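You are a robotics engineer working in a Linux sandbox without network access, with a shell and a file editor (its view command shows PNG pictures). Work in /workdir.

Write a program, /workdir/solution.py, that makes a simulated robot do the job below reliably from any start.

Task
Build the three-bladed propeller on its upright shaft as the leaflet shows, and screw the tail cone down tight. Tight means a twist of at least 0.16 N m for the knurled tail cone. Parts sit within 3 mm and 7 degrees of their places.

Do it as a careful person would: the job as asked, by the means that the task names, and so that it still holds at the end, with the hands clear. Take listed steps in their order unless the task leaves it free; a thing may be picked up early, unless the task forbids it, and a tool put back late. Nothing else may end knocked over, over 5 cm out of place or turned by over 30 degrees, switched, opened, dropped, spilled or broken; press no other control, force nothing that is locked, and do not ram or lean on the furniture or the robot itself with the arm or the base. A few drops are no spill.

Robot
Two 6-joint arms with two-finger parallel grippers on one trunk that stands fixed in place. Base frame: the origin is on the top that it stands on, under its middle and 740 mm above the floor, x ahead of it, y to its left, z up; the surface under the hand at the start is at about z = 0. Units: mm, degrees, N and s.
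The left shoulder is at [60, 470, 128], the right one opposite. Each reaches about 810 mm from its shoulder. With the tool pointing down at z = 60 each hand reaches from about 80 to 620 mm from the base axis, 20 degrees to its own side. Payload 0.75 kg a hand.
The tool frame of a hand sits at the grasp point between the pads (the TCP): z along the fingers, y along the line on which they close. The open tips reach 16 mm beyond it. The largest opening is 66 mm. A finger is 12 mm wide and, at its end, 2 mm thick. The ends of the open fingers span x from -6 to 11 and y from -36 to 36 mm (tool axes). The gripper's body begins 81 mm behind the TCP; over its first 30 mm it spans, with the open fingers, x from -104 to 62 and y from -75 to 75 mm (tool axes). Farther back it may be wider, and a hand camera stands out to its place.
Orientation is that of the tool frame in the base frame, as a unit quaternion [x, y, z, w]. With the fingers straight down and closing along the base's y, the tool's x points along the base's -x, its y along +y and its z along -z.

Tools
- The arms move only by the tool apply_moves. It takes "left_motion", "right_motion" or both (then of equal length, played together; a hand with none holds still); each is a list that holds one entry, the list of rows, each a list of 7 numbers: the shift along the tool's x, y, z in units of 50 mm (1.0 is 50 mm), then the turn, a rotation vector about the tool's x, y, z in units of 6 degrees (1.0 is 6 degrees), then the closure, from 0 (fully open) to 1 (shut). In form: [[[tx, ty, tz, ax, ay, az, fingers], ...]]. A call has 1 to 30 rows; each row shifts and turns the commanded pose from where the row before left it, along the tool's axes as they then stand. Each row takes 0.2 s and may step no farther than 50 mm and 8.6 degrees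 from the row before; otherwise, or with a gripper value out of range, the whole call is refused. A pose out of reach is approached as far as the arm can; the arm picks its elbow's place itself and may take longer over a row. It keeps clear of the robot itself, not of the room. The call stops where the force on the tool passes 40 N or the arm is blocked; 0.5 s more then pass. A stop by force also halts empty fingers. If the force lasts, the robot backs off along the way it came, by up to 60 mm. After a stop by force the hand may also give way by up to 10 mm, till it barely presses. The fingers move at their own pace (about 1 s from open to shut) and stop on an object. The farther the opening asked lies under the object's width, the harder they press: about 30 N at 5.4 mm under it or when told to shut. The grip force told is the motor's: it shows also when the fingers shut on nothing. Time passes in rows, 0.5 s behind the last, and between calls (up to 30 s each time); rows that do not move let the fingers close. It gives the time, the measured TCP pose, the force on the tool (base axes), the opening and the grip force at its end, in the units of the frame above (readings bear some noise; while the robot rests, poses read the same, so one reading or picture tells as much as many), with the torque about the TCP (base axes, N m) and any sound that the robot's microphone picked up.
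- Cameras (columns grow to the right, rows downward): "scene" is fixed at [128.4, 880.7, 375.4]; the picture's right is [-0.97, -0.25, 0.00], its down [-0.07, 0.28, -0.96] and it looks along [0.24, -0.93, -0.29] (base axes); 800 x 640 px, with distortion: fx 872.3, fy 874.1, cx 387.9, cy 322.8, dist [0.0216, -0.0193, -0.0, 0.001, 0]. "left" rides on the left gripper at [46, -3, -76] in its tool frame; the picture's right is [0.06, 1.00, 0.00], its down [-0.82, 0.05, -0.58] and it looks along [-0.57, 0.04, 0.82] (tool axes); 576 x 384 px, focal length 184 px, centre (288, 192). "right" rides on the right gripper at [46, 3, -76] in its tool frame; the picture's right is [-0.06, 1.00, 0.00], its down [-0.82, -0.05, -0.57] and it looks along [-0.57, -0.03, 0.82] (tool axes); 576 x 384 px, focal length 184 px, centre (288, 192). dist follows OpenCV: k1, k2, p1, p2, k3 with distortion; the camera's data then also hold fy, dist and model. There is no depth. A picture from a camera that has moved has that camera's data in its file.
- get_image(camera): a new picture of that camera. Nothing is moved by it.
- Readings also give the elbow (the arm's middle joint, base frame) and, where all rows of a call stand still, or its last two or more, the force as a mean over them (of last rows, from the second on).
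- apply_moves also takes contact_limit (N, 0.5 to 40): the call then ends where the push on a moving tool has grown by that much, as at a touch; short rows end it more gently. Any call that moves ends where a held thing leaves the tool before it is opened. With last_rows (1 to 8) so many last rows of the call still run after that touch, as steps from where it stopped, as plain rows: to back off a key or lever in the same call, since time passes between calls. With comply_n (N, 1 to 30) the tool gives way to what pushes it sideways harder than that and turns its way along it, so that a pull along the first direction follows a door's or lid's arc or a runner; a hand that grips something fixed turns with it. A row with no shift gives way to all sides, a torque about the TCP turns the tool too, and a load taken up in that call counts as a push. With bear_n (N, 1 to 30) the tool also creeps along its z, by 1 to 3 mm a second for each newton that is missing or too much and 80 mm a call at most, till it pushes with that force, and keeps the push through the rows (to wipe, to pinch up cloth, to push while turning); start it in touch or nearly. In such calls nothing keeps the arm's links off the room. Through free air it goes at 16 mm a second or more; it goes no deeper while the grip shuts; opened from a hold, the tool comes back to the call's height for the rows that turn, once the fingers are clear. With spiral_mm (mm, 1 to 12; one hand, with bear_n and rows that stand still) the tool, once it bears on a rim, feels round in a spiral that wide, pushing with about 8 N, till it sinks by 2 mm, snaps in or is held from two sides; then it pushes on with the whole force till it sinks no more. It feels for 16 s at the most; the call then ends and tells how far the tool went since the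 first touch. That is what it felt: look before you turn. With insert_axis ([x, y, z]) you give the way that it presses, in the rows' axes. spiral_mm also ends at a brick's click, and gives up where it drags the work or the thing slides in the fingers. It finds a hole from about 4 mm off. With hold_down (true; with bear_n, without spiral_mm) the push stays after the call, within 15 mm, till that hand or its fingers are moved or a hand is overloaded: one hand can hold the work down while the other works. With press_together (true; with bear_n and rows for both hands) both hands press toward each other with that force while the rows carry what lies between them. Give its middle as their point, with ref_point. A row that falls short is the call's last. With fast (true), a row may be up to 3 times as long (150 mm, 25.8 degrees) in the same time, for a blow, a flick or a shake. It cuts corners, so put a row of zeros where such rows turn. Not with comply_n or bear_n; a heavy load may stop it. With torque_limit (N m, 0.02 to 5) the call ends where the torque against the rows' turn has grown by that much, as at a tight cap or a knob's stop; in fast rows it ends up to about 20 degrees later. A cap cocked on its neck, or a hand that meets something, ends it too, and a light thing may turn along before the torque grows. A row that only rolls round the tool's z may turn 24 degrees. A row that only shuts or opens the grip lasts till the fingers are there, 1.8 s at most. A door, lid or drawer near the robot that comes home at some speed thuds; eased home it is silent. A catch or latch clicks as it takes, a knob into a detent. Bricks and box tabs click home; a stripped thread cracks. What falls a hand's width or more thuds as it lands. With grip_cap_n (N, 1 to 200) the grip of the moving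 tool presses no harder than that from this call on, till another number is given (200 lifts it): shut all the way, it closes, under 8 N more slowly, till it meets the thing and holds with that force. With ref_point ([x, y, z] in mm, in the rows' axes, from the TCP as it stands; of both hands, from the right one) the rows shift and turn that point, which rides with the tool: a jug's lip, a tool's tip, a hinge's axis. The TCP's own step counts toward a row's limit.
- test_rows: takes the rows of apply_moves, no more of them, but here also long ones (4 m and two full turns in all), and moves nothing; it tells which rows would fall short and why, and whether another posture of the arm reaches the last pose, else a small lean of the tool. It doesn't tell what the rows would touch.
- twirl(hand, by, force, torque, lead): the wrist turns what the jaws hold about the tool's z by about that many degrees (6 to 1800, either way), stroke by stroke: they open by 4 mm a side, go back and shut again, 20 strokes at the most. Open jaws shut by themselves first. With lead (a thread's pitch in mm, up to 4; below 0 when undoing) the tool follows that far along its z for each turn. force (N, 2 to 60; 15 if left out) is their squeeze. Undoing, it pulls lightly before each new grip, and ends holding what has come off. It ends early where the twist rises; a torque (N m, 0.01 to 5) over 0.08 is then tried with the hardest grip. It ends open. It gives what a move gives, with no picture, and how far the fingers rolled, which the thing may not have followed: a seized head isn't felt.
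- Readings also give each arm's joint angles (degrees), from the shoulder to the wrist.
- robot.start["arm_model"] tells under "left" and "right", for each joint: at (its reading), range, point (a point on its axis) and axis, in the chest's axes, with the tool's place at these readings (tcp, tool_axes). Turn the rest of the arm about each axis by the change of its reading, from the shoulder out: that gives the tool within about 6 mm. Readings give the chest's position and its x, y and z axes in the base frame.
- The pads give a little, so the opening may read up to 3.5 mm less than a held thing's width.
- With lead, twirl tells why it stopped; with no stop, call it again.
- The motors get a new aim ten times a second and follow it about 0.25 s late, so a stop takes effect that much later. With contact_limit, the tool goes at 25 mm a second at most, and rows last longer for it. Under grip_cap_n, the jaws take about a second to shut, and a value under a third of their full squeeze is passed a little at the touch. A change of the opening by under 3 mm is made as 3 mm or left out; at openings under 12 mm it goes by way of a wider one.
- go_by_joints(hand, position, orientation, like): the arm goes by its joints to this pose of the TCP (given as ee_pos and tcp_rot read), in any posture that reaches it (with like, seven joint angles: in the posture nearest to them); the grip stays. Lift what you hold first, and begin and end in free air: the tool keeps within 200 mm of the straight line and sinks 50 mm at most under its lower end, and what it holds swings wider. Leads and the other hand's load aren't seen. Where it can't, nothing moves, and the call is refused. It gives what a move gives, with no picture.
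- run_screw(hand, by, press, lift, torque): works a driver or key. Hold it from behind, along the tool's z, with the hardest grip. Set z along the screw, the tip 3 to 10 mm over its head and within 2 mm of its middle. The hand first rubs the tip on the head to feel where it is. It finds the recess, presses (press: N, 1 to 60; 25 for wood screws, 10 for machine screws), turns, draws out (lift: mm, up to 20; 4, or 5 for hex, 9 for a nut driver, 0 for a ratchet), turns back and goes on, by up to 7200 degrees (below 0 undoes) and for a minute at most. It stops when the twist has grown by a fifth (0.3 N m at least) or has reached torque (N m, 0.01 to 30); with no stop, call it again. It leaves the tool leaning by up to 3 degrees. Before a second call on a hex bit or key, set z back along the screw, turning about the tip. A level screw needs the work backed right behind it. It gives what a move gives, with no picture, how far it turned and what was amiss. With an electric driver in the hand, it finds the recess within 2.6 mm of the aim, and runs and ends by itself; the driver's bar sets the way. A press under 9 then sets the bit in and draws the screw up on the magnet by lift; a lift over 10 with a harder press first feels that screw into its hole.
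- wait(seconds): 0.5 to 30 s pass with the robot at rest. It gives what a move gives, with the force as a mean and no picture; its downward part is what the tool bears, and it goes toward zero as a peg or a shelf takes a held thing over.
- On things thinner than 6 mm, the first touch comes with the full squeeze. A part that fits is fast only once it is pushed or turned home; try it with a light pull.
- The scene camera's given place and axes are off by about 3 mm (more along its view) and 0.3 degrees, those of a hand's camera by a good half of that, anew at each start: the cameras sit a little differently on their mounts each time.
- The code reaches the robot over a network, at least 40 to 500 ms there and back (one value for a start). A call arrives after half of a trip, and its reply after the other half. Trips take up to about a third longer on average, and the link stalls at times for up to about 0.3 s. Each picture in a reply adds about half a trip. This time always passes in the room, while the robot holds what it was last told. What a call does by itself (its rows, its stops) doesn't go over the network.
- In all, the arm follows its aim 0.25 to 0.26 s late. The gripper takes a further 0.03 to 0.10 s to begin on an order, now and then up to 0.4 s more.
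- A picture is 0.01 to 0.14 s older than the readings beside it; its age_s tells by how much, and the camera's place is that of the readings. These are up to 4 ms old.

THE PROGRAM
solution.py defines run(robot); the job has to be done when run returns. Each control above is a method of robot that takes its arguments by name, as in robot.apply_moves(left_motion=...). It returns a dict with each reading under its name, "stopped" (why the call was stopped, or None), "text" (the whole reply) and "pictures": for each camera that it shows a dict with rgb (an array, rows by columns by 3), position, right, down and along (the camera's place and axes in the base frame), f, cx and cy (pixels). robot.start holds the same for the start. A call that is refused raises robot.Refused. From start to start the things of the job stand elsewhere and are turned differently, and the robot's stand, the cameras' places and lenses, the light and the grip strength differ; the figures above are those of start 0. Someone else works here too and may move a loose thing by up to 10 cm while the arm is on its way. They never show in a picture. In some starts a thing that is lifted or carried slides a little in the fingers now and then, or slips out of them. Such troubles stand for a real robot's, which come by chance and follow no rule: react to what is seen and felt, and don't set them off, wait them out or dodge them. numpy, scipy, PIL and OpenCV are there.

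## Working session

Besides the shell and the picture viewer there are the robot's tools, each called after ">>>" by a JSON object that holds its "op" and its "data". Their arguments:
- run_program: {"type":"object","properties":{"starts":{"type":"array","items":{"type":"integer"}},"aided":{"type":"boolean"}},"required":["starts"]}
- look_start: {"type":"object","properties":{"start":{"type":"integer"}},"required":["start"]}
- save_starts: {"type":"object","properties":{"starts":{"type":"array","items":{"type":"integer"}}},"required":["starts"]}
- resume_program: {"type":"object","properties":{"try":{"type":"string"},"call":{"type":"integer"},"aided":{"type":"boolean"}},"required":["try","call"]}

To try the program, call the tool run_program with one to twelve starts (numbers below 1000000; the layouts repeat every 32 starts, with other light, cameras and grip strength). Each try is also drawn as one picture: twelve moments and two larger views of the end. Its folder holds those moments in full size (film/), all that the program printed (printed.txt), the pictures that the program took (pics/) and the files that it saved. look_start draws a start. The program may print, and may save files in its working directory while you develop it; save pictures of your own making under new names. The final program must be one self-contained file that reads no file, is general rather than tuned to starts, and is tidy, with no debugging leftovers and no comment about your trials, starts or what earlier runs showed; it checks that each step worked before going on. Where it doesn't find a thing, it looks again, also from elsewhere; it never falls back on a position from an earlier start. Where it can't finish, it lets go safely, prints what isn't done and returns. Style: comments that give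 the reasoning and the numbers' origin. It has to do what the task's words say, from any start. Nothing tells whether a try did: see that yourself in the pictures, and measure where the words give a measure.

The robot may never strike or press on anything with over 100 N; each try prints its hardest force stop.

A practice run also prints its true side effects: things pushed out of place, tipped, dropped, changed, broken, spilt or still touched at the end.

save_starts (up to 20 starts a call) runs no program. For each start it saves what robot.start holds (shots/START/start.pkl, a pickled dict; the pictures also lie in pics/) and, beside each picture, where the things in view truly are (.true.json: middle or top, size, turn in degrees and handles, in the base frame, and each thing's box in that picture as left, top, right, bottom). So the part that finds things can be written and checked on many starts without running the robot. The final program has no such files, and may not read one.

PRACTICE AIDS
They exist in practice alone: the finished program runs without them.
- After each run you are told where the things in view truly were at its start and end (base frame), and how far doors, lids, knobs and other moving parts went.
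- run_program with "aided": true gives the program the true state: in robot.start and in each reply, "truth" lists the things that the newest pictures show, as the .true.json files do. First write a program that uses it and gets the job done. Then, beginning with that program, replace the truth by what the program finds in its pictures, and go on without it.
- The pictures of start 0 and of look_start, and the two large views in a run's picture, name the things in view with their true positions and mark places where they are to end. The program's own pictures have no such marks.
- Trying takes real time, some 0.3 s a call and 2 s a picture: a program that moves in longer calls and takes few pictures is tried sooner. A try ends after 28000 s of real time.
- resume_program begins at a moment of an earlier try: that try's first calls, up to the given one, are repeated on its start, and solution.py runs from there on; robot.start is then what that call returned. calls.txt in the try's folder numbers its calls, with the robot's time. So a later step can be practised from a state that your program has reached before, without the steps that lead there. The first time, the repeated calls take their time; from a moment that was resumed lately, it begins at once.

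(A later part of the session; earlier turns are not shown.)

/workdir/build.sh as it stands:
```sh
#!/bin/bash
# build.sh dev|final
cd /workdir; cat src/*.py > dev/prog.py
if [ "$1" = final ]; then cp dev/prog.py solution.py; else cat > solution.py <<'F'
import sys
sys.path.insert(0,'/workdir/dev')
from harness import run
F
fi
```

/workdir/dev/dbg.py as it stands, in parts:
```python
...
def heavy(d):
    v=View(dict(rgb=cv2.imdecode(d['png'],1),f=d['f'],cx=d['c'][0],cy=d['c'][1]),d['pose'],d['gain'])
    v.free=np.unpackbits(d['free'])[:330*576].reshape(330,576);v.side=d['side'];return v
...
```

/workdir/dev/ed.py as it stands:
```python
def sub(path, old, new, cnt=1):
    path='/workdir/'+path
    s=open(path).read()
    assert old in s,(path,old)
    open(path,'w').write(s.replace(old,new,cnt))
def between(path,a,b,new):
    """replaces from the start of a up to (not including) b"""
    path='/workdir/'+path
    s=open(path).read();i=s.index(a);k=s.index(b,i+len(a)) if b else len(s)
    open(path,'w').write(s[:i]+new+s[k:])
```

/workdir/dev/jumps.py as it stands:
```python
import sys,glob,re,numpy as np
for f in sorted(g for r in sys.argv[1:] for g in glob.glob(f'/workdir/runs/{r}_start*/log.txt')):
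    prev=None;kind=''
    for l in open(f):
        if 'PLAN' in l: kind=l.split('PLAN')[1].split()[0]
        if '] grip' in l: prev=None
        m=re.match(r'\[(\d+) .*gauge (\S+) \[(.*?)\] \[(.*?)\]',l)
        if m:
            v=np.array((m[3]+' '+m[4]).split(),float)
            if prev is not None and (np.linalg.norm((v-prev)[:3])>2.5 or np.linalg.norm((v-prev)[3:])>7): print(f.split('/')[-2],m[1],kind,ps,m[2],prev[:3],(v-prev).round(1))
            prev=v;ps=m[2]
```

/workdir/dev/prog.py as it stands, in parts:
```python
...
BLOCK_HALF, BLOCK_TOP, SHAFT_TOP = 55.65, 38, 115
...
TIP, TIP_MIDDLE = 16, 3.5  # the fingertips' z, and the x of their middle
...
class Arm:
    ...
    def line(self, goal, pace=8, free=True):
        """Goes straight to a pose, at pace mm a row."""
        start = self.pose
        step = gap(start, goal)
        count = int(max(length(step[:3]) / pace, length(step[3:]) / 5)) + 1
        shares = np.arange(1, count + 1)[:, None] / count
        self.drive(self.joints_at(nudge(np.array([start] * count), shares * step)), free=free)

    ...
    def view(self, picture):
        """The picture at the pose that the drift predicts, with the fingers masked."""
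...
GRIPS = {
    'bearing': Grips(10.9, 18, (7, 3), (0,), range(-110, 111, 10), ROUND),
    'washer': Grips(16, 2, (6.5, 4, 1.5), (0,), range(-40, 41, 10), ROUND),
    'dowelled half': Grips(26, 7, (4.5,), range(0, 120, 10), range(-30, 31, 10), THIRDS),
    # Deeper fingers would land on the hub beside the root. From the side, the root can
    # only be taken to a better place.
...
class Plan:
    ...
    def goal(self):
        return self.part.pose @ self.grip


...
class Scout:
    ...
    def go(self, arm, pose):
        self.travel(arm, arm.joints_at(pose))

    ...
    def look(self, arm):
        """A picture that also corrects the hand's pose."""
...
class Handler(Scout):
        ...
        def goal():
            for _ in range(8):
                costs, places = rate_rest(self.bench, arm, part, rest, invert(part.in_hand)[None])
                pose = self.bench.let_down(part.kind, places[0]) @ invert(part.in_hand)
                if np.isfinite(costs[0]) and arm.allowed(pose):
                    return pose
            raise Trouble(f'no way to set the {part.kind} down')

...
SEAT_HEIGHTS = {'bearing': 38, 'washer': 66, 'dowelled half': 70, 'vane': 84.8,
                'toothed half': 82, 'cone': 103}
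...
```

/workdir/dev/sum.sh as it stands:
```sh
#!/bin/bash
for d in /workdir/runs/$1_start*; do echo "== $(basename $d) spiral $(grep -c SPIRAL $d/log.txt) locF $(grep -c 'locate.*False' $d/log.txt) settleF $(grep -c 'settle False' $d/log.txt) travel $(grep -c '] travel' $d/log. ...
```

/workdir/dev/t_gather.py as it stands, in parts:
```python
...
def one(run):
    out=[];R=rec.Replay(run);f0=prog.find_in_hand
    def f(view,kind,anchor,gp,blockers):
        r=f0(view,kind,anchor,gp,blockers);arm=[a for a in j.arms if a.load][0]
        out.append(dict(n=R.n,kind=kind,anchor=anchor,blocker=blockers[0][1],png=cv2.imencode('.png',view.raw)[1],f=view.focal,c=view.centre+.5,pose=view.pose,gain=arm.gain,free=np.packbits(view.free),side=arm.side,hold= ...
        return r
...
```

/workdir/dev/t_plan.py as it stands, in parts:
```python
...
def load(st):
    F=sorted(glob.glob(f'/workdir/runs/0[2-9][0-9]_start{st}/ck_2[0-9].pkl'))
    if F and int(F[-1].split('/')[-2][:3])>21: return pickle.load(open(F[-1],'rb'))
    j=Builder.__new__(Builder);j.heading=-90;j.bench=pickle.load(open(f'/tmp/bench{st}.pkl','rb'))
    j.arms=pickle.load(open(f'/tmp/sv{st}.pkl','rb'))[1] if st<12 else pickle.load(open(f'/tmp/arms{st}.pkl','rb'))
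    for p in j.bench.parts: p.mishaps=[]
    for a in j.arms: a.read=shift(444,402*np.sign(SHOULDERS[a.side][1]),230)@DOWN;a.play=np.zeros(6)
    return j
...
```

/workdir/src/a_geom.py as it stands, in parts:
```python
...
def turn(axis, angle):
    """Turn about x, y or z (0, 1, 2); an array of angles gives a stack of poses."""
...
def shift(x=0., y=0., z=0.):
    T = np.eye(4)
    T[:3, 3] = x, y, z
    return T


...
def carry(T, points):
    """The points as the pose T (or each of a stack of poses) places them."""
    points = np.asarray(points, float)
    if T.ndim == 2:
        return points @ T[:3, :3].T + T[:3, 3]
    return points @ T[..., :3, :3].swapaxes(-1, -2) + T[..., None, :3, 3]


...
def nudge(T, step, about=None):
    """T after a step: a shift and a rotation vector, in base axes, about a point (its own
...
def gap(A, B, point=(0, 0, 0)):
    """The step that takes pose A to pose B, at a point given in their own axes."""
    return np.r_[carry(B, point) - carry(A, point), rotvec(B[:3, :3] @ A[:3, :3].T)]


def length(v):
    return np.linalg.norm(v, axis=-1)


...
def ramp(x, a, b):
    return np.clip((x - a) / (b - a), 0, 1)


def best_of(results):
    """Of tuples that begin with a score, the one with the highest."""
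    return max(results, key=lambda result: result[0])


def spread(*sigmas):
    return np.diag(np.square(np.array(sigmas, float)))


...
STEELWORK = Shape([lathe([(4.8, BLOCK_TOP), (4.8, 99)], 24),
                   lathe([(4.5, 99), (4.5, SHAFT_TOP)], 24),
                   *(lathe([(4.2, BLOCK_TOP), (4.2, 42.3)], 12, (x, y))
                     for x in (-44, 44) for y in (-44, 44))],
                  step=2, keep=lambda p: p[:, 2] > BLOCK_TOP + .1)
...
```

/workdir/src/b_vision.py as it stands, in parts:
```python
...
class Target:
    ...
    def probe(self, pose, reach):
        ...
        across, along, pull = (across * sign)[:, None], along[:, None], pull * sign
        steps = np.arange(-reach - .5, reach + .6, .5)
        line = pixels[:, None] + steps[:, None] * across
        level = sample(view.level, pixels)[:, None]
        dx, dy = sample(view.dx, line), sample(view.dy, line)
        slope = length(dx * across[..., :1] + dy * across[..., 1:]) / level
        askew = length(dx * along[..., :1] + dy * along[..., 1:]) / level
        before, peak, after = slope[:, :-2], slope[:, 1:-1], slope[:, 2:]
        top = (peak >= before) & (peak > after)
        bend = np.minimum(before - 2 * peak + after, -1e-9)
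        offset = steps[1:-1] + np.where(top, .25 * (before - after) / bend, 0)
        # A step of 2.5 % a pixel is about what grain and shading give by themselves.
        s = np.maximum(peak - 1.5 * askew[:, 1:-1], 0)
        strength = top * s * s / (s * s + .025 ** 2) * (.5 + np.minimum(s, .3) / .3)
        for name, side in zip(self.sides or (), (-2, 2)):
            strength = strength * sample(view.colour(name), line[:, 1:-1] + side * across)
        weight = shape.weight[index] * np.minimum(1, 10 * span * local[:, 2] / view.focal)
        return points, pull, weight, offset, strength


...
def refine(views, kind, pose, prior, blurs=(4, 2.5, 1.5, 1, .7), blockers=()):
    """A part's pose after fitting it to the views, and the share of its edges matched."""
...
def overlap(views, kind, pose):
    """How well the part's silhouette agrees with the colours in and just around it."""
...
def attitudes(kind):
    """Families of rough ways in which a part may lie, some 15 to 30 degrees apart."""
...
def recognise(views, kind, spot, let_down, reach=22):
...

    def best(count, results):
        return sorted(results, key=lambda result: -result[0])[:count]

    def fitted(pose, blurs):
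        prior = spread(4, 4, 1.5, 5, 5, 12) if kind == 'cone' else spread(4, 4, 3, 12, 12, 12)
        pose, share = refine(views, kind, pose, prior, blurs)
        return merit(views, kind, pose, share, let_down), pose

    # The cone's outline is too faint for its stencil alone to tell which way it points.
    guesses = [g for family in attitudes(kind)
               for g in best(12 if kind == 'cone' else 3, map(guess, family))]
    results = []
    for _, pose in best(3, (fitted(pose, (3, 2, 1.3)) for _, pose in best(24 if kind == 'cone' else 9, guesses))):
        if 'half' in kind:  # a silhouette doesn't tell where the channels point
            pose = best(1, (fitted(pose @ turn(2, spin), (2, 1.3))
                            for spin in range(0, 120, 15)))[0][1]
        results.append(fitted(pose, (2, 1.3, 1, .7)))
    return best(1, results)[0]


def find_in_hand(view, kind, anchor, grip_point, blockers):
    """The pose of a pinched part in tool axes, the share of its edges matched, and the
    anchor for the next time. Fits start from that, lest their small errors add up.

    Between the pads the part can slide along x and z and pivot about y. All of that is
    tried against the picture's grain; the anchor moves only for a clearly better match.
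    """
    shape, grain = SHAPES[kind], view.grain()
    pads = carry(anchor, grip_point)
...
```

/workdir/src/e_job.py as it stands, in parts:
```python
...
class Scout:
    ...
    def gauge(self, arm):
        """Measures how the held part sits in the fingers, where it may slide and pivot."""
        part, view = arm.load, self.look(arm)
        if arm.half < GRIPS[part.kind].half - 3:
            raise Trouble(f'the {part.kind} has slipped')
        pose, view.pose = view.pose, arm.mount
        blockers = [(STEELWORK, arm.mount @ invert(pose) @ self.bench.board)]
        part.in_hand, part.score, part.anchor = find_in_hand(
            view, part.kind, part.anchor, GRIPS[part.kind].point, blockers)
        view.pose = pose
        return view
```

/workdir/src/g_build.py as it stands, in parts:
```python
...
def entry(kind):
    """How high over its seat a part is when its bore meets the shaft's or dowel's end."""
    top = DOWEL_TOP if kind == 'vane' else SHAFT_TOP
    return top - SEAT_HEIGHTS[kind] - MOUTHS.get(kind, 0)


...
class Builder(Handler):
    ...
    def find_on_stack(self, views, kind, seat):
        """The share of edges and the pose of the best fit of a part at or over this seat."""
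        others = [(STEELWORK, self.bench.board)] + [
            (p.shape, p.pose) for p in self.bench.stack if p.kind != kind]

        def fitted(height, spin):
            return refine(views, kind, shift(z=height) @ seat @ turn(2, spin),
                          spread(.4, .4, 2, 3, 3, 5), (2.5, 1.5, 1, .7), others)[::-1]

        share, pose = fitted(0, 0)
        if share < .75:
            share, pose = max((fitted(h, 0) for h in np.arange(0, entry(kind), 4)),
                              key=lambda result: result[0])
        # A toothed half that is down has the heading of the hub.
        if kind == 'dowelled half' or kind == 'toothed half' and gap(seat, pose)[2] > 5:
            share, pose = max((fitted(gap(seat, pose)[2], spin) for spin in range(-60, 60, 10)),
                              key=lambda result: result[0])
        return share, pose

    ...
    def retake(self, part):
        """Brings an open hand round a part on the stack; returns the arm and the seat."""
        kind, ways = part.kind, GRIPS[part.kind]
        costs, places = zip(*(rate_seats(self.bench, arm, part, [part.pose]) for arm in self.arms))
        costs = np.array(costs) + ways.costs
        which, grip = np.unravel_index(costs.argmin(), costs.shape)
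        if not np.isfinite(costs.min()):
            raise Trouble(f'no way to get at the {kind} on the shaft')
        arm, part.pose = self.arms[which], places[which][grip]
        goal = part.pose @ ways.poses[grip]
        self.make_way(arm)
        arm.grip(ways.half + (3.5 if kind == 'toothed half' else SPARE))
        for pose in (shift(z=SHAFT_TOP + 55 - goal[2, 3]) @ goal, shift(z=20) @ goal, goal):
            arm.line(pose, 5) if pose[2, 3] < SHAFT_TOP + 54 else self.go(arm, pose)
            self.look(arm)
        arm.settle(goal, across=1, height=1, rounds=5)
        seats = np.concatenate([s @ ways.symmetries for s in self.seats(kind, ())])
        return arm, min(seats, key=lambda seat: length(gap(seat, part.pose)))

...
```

```bash
cd /workdir/dev && export OMP_NUM_THREADS=1 OPENBLAS_NUM_THREADS=1 && python - <<'E'
from ed import *
between('src/b_vision.py','    results = []\n    for guess in [anchor]',None,'''    # Along the camera's ray only the part's apparent size tells its place, and that is
    # off by several mm where sheen or brass behind it hides an edge.
    ray = (pads - view.eye) / length(pads - view.eye)
    prior = np.linalg.inv(spread(1, .4, 1, 2, 2.5, 2))
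    prior[:3, :3] += np.outer(ray, ray) / RAY_SIGMA ** 2
    results = []
    for guess in [anchor] + [guess for _, guess in top(6, guesses)]:
        pose, share = refine([view], kind, guess, np.linalg.inv(prior), (2.5, 1.5, 1, .7), blockers)
        step = gap(anchor, pose, grip_point)
        doubt = (.03 + .05 * ramp(length(step[:3]), 2, 8) + .2 * ramp(length(step[3:]), 5, 40)
                 + RAY_DOUBT * ramp(abs(step[:3] @ ray) - 2 * length(np.cross(step[:3], ray)), 0, 5))
        score = share + .3 * overlap([view], kind, pose)
        if guess is anchor:
            results.append((score, pose, share, anchor))
        elif carry(pose, grip_point)[2] < TIP + 6:  # farther out the pads would have lost it
            results.append((score - doubt, pose, share,
                            nudge(anchor, step * (1, 0, 1, 0, 1, 0), pads)))
    return best_of(results)[1:]


''')
sub('src/b_vision.py','def find_in_hand','RAY_SIGMA, RAY_DOUBT = .4, .1\n\n\ndef find_in_hand')
sub('src/a_geom.py','def spread','''def top(count, results):
    return sorted(results, key=lambda result: -result[0])[:count]


def spread''')
between('src/b_vision.py','    def best(count','    def fitted','')
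between('src/b_vision.py','    guesses = [g for family','RAY_SIGMA','''    each, in_all = (12, 24) if kind == 'cone' else (3, 9)
    guesses = [g for family in attitudes(kind) for g in top(each, map(guess, family))]
    results = []
    for _, pose in top(3, (fitted(pose, (3, 2, 1.3)) for _, pose in top(in_all, guesses))):
        if 'half' in kind:  # a silhouette doesn't tell where the channels point
            pose = best_of(fitted(pose @ turn(2, spin), (2, 1.3)) for spin in range(0, 120, 15))[1]
        results.append(fitted(pose, (2, 1.3, 1, .7)))
    return best_of(results)


''')
sub('src/b_vision.py','        top = (peak','        crest = (peak');sub('src/b_vision.py','np.where(top,','np.where(crest,');sub('src/b_vision.py','strength = top *','strength = crest *')
sub('src/a_geom.py','def top(count, results):\n','def top_few(count, results):\n')
import re
s=open('/workdir/src/b_vision.py').read();s=re.sub(r'\btop\(','top_few(',s);open('/workdir/src/b_vision.py','w').write(s)
E
cd /workdir && ./build.sh dev && cd dev && cat > t_gauge.py <<'E'
from dbg import *
import pickle,itertools,sys
def run(a):
    f,sig,dbt=a;prog.RAY_SIGMA,prog.RAY_DOUBT=sig,dbt;G=pickle.load(open(f,'rb'));out=[];rng=np.random.default_rng(1)
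    for h,g in itertools.groupby(G,lambda d:d['hold']):
        g=list(g);k=g[0]['kind'];gp=GRIPS[k].point;eye=g[0]['pose'][:3,3];anchor=g[0]['anchor'];a=carry(anchor,gp);ray=(a-eye)/length(a-eye);A=[];S=[]
        for i,d in enumerate(g):
            v=heavy(d);b=[(STEELWORK,d['blocker'])]
            pose,_,anchor=find_in_hand(v,k,anchor,gp,b)
            if i==0: anchor=pose
            A.append((carry(pose,gp)-a)@ray)
            if i==1:
                for s in (3,5,9)[:2+(k!='vane')]:
                    off=shift(*d['tool'][2,:3]*(s,0,s))@pose
                    S.append((s,length(gap(pose,find_in_hand(v,k,off,gp,b)[0],gp)[:3])))
        out.append((f.split('/')[-2],g[0]['n'],k,A,(g[-1]['tool']@pose)[2,3]-SEAT_HEIGHTS[k],S))
    return out
if __name__=='__main__':
    from multiprocessing import Pool
    with Pool(2) as p:
        for sig,dbt in eval(sys.argv[1]):
            O=sum(p.map(run,[(f,sig,dbt) for f in sorted(glob.glob('/workdir/runs/*/gauges.pkl'))]),[])
            S=np.array([s for o in O for s in o[5]])
            print('==',sig,dbt,'slide errors >2:',[(s,int((S[S[:,0]==s,1]>2).sum()),int((S[:,0]==s).sum())) for s in (3,5,9)],[(o[2][:4],s[0],round(s[1])) for o in O for s in o[5] if s[1]>2 and s[0]>3])
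            for o in O:
                if np.ptp(o[3]+[0])>2.5 or o[4]<-1 and o[4]>-10: print(o[0][4:],o[1],o[2][:4],np.round(o[3],1),f'{o[4]:.1f}')
E
time python t_gauge.py "[(100,0),(.4,.1),(.25,.1)]"
```

```text
== 100 0 slide errors >2: [(3, 5, 82), (5, 27, 82), (9, 10, 55)] [('bear', 5, 2), ('wash', 5, 3), ('vane', 5, 2), ('vane', 5, 8), ('vane', 5, 2), ('cone', 5, 3), ('cone', 9, 4), ('vane', 5, 3), ('cone', 5, 2), ('wash', 5, 2), ('wash', 9, 3), ('vane', 5, 6), ('vane', 5, 3), ('cone', 5, 4), ('cone', 9, 3), ('cone', 5, 2), ('cone', 9, 3), ('vane', 5, 2), ('wash', 5, 3), ('vane', 5, 3), ('bear', 5, 2), ('bear', 9, 2), ('wash', 5, 2), ('vane', 5, 2), ('cone', 5, 7), ('cone', 9, 5), ('wash', 5, 3), ('wash', 9, 2), ('vane', 5, 3), ('toot', 9, 3), ('bear', 5, 2), ('wash', 5, 3), ('vane', 5, 3), ('cone', 5, 2), ('cone', 5, 3), ('cone', 9, 2), ('cone', 9, 7)]
start25 238 vane [2.7 1.3 1.3 1.2 1.  1.1 1.3 1.1] -0.2
start25 285 vane [2.8 2.9] -36.5
start28 84 wash [0.5 0.8 0.7 0.7 0.7 0.7 0.8 0.5 0.8] -2.8
start28 171 vane [2.6 6.9 6.9 6.4 6.6 6.9 6. ] -4.4
start3 89 wash [0.9 1.2 4.2 3.9 4.  3.9 3.6 3.1 1.5] -1.0
start5 405 cone [-2.6 -1.3] -55.3
start6 90 wash [0.7 0.8 0.7 0.8 0.8 1.9 1.1] -1.4
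start9 82 wash [ 0.5 -1.2 -1.2 -1.2 -1.2 -1.2 -1.  -1.4 -1.3 -1.3 -2.3] 3.4
== 0.4 0.1 slide errors >2: [(3, 35, 82), (5, 27, 82), (9, 10, 55)] [('wash', 5, 4), ('vane', 5, 2), ('vane', 5, 5), ('cone', 5, 4), ('cone', 9, 4), ('wash', 9, 2), ('vane', 5, 3), ('vane', 5, 2), ('vane', 5, 3), ('cone', 5, 2), ('bear', 5, 2), ('vane', 5, 6), ('cone', 5, 4), ('cone', 9, 3), ('cone', 5, 3), ('cone', 9, 4), ('bear', 5, 2), ('wash', 5, 2), ('wash', 9, 2), ('vane', 5, 3), ('vane', 5, 5), ('cone', 5, 7), ('cone', 9, 7), ('wash', 5, 4), ('wash', 5, 4), ('vane', 5, 3), ('cone', 5, 8), ('cone', 9, 5), ('wash', 5, 4), ('wash', 9, 2), ('vane', 5, 4), ('wash', 5, 4), ('wash', 9, 2), ('vane', 5, 3), ('cone', 5, 2), ('cone', 5, 3), ('cone', 9, 7)]
start25 238 vane [3.1 2.2 1.8 1.7 1.5 1.6 1.5 1.4] -0.5
start28 84 wash [0.1 0.2 0.2 0.2 0.2 0.2 0.2 0.1 0.2] -2.3
start28 171 vane [3.  2.3 2.2 2.1 2.  0.7 0.7] 0.6
start6 90 wash [0.2 0.2 0.2 0.2 0.3 2.2 2. ] -2.1
start6 241 vane [-3.4 -2.4 -2.4 -2.5 -2.5] 4.0
== 0.25 0.1 slide errors >2: [(3, 30, 82), (5, 28, 82), (9, 11, 55)] [('wash', 5, 4), ('vane', 5, 2), ('vane', 5, 5), ('cone', 5, 4), ('cone', 9, 4), ('wash', 9, 2), ('vane', 5, 3), ('vane', 5, 2), ('vane', 5, 3), ('cone', 5, 3), ('bear', 5, 2), ('wash', 5, 2), ('vane', 5, 7), ('cone', 5, 4), ('cone', 9, 3), ('cone', 5, 4), ('cone', 9, 4), ('bear', 5, 3), ('wash', 5, 2), ('wash', 9, 2), ('vane', 5, 3), ('vane', 5, 5), ('cone', 9, 7), ('bear', 9, 3), ('wash', 5, 4), ('wash', 9, 2), ('wash', 5, 4), ('vane', 5, 5), ('cone', 5, 8), ('cone', 9, 5), ('wash', 5, 4), ('wash', 9, 2), ('vane', 5, 5), ('wash', 5, 4), ('vane', 5, 3), ('vane', 5, 2), ('cone', 5, 2), ('cone', 5, 4), ('cone', 9, 7)]
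start25 238 vane [3.1 2.7 2.7 2.6 2.2 2.2 1.9 2.1] -1.3
start28 84 wash [0.1 0.1 0.1 0.1 0.1 0.1 0.1 0.1 0.1] -2.2
start28 171 vane [3.1 2.4 2.3 2.2 2.1 0.9 0.8] 0.5
start6 90 wash [0.1 0.1 0.1 0.1 0.1 2.2 2.1] -2.2
start6 241 vane [3.8 3.9 3.7 3.8 3.5] -1.9
real	3m53.493s
user	7m26.632s
sys	0m4.399s
```

```bash
cd /workdir/dev && export OMP_NUM_THREADS=1 OPENBLAS_NUM_THREADS=1 && python - <<'E'
from ed import *
between('src/b_vision.py','    # Along the camera',None,'''    # Only the part's apparent size tells its distance from the camera, and sheen or brass
    # behind it can put that off by several mm. It helps that weight and pushes act vertically.
    prior = spread(SIDE, .4, SIDE, 2, 2.5, 2)
    prior[:3, :3] += np.outer(up * (1, 0, 1), up * (1, 0, 1)) * VERT ** 2
    results = []
    for guess in [anchor] + [guess for _, guess in top_few(6, guesses)]:
        pose, share = refine([view], kind, guess, prior, (2.5, 1.5, 1, .7), blockers)
        step = gap(anchor, pose, grip_point)
        doubt = (.03 + .05 * ramp(length(step[:3]), 2, 8) + .2 * ramp(length(step[3:]), 5, 40)
                 + DOUBT * ramp(length(np.cross(step[:3], up)), 1, 4))
        score = share + .3 * overlap([view], kind, pose)
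        if guess is anchor:
            results.append((score, pose, share, anchor))
        elif carry(pose, grip_point)[2] < TIP + 6:  # farther out the pads would have lost it
            results.append((score - doubt, pose, share,
                            nudge(anchor, step * (1, 0, 1, 0, 1, 0), pads)))
    return best_of(results)[1:]


''')
sub('src/b_vision.py','RAY_SIGMA, RAY_DOUBT = .4, .1','SIDE, VERT, DOUBT = .5, 1.2, .1')
sub('src/b_vision.py','def find_in_hand(view, kind, anchor, grip_point, blockers)','def find_in_hand(view, kind, anchor, grip_point, up, blockers)')
sub('src/e_job.py','GRIPS[part.kind].point, blockers)','GRIPS[part.kind].point, arm.pose[2, :3], blockers)')
sub('dev/t_gauge.py','prog.RAY_SIGMA,prog.RAY_DOUBT=sig,dbt','prog.SIDE,prog.VERT,prog.DOUBT=*sig,dbt')
sub('dev/t_gauge.py','anchor,gp,b)',"anchor,gp,d['tool'][2,:3],b)")
sub('dev/t_gauge.py','off,gp,b)',"off,gp,d['tool'][2,:3],b)")
sub('dev/t_gather.py','def f(view,kind,anchor,gp,blockers)','def f(view,kind,anchor,gp,up,blockers)')
sub('dev/t_gather.py','gp,blockers);','gp,up,blockers);')
E
cd /workdir && ./build.sh dev && cd dev && time python t_gauge.py "[((.5,1.2),.1),((.3,1.2),.1),((.3,2),.15)]"
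```

```text
== (0.5, 1.2) 0.1 slide errors >2: [(3, 2, 82), (5, 5, 82), (9, 12, 55)] [('bear', 9, 2), ('wash', 9, 3), ('vane', 5, 3), ('cone', 5, 3), ('cone', 9, 4), ('wash', 9, 2), ('vane', 5, 3), ('cone', 5, 4), ('cone', 9, 3), ('cone', 9, 3), ('bear', 9, 2), ('wash', 9, 3), ('cone', 9, 3), ('wash', 9, 2), ('cone', 5, 2), ('cone', 9, 3), ('cone', 9, 7)]
start25 238 vane [2.6 1.4 1.3 1.2 1.1 1.1 1.3 1.1] -0.2
start25 285 vane [2.6 2.7] -36.4
start28 84 wash [0.7 1.1 1.  1.  1.  1.  1.1 2.7 3. ] -4.3
start3 89 wash [0.9 1.3 4.4 4.  4.1 4.  3.6 3.1 1.2] -0.6
start6 90 wash [0.7 1.  0.9 1.  1.  1.8 1.4] -1.7
start8 103 wash [1.2 0.5 0.4 0.3 0.4 0.4 0.6 0.8 0.8] -1.5
start8 349 vane [1.8 2.2 2.  2.  2.1 2.5] -0.6
start9 82 wash [ 0.3 -1.6 -1.5 -1.5 -1.5 -1.5 -1.2 -1.7 -1.5 -1.6 -2.7] 3.8
start9 386 cone [-2.3 -2.5] -47.0
== (0.3, 1.2) 0.1 slide errors >2: [(3, 1, 82), (5, 5, 82), (9, 9, 55)] [('bear', 9, 3), ('vane', 5, 2), ('cone', 5, 3), ('cone', 9, 6), ('cone', 5, 3), ('wash', 9, 3), ('vane', 5, 3), ('cone', 5, 4), ('cone', 9, 5), ('cone', 9, 3), ('bear', 9, 3), ('wash', 9, 3), ('wash', 9, 3), ('cone', 9, 7)]
start10 302 vane [-2.6 -2.4 -2.5 -2.4 -2.5 -2.4 -2.4 -2.2] 3.9
start25 238 vane [2.8 1.8 1.4 1.3 1.2 1.2 1.4 1.2] -0.3
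start25 285 vane [2.5 2.7] -36.3
start28 84 wash [0.7 1.2 1.1 1.1 1.1 1.1 1.1 2.8 2.8] -4.2
start3 43 bear [0.1 2.1 2.  1.9 1.9 2. ] -1.1
start3 89 wash [ 0.7  1.2  1.3 -1.5 -1.8 -1.7 -1.6 -1.6 -2. ] 2.5
start5 42 bear [0.2 2.2 1.9 1.9 1.8 1.8 1.8] -1.3
start6 90 wash [0.6 0.9 0.8 0.9 0.9 1.9 1.7] -1.9
start6 411 cone [3.1 2.8] -61.8
start8 103 wash [1.9 1.5 1.5 1.4 1.5 1.5 1.7 1.8 1.8] -2.2
start8 535 cone [ 0.9  0.5  0.5  0.5 -8.6] 13.7
start9 82 wash [ 0.1 -1.9 -1.8 -1.8 -1.8 -1.8 -1.6 -1.9 -1.8 -1.8 -2.8] 3.8
start9 386 cone [-2.3 -2.5] -47.0
== (0.3, 2) 0.15 slide errors >2: [(3, 1, 82), (5, 2, 82), (9, 7, 55)] [('bear', 9, 3), ('wash', 9, 3), ('cone', 9, 6), ('cone', 5, 3), ('wash', 9, 3), ('cone', 5, 4), ('cone', 9, 5), ('cone', 9, 3), ('cone', 9, 8)]
start10 208 vane [-1.  -1.6 -2.  -0.3 -1.1 -1.1  0.6 -2.2 -1.1 -2.3] 15.7
start10 302 vane [-3.1 -2.9 -2.9 -2.9 -3.  -2.9 -2.9 -2.2] 3.4
start25 238 vane [2.8 1.6 1.4 1.3 1.2 1.2 1.4 1.2] -0.2
start25 285 vane [2.5 2.7] -36.3
start28 84 wash [0.8 1.4 1.3 1.3 1.3 1.3 1.3 2.8 2.8] -4.2
start3 43 bear [0.1 2.1 2.  1.9 1.9 2. ] -1.1
start5 42 bear [0.3 2.1 1.9 1.9 1.8 1.8 1.8] -1.3
start6 90 wash [0.7 1.2 1.1 1.2 1.1 1.8 1.7] -1.9
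start6 241 vane [-1.5  1.   0.1 -0.2 -0.1] 1.6
start6 411 cone [2.8 3.1] -62.6
start8 103 wash [2.2 1.7 1.7 1.6 1.7 1.7 1.9 2.  0.3] -1.1
start9 386 cone [-2.2 -2.5] -47.0
real	3m36.558s
user	6m59.589s
sys	0m7.372s
```

```bash
cd /workdir/dev && export OMP_NUM_THREADS=1 OPENBLAS_NUM_THREADS=1 && python - <<'E'
from ed import *
sub('src/b_vision.py','SIDE, VERT, DOUBT = .5, 1.2, .1\n\n\n','')
sub('src/b_vision.py','spread(SIDE, .4, SIDE, 2, 2.5, 2)','spread(.5, .4, .5, 2, 2.5, 2)')
sub('src/b_vision.py','* VERT ** 2','* 1.2 ** 2')
sub('src/b_vision.py','DOUBT * ramp','.1 * ramp')
sub('src/g_build.py','''            share, pose = max((fitted(h, 0) for h in np.arange(0, entry(kind), 4)),
                              key=lambda result: result[0])
''','''            share, pose = best_of(fitted(height, 0) for height in np.arange(0, entry(kind), 4))
''')
sub('src/g_build.py','''            share, pose = max((fitted(gap(seat, pose)[2], spin) for spin in range(-60, 60, 10)),
                              key=lambda result: result[0])
''','''            height = gap(seat, pose)[2]
            share, pose = best_of(fitted(height, spin) for spin in range(-60, 60, 10))
''')
sub('src/g_build.py','''        for pose in (shift(z=SHAFT_TOP + 55 - goal[2, 3]) @ goal, shift(z=20) @ goal, goal):
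            arm.line(pose, 5) if pose[2, 3] < SHAFT_TOP + 54 else self.go(arm, pose)
            self.look(arm)
''','''        self.go(arm, shift(z=SHAFT_TOP + 55 - goal[2, 3]) @ goal)
        self.look(arm)
        for height in (20, 0):
            arm.line(shift(z=height) @ goal, 5)
            self.look(arm)
''')
E
cd /workdir && ./build.sh dev && cd dev && python -c "import harness"
```

```text
(no output)
```

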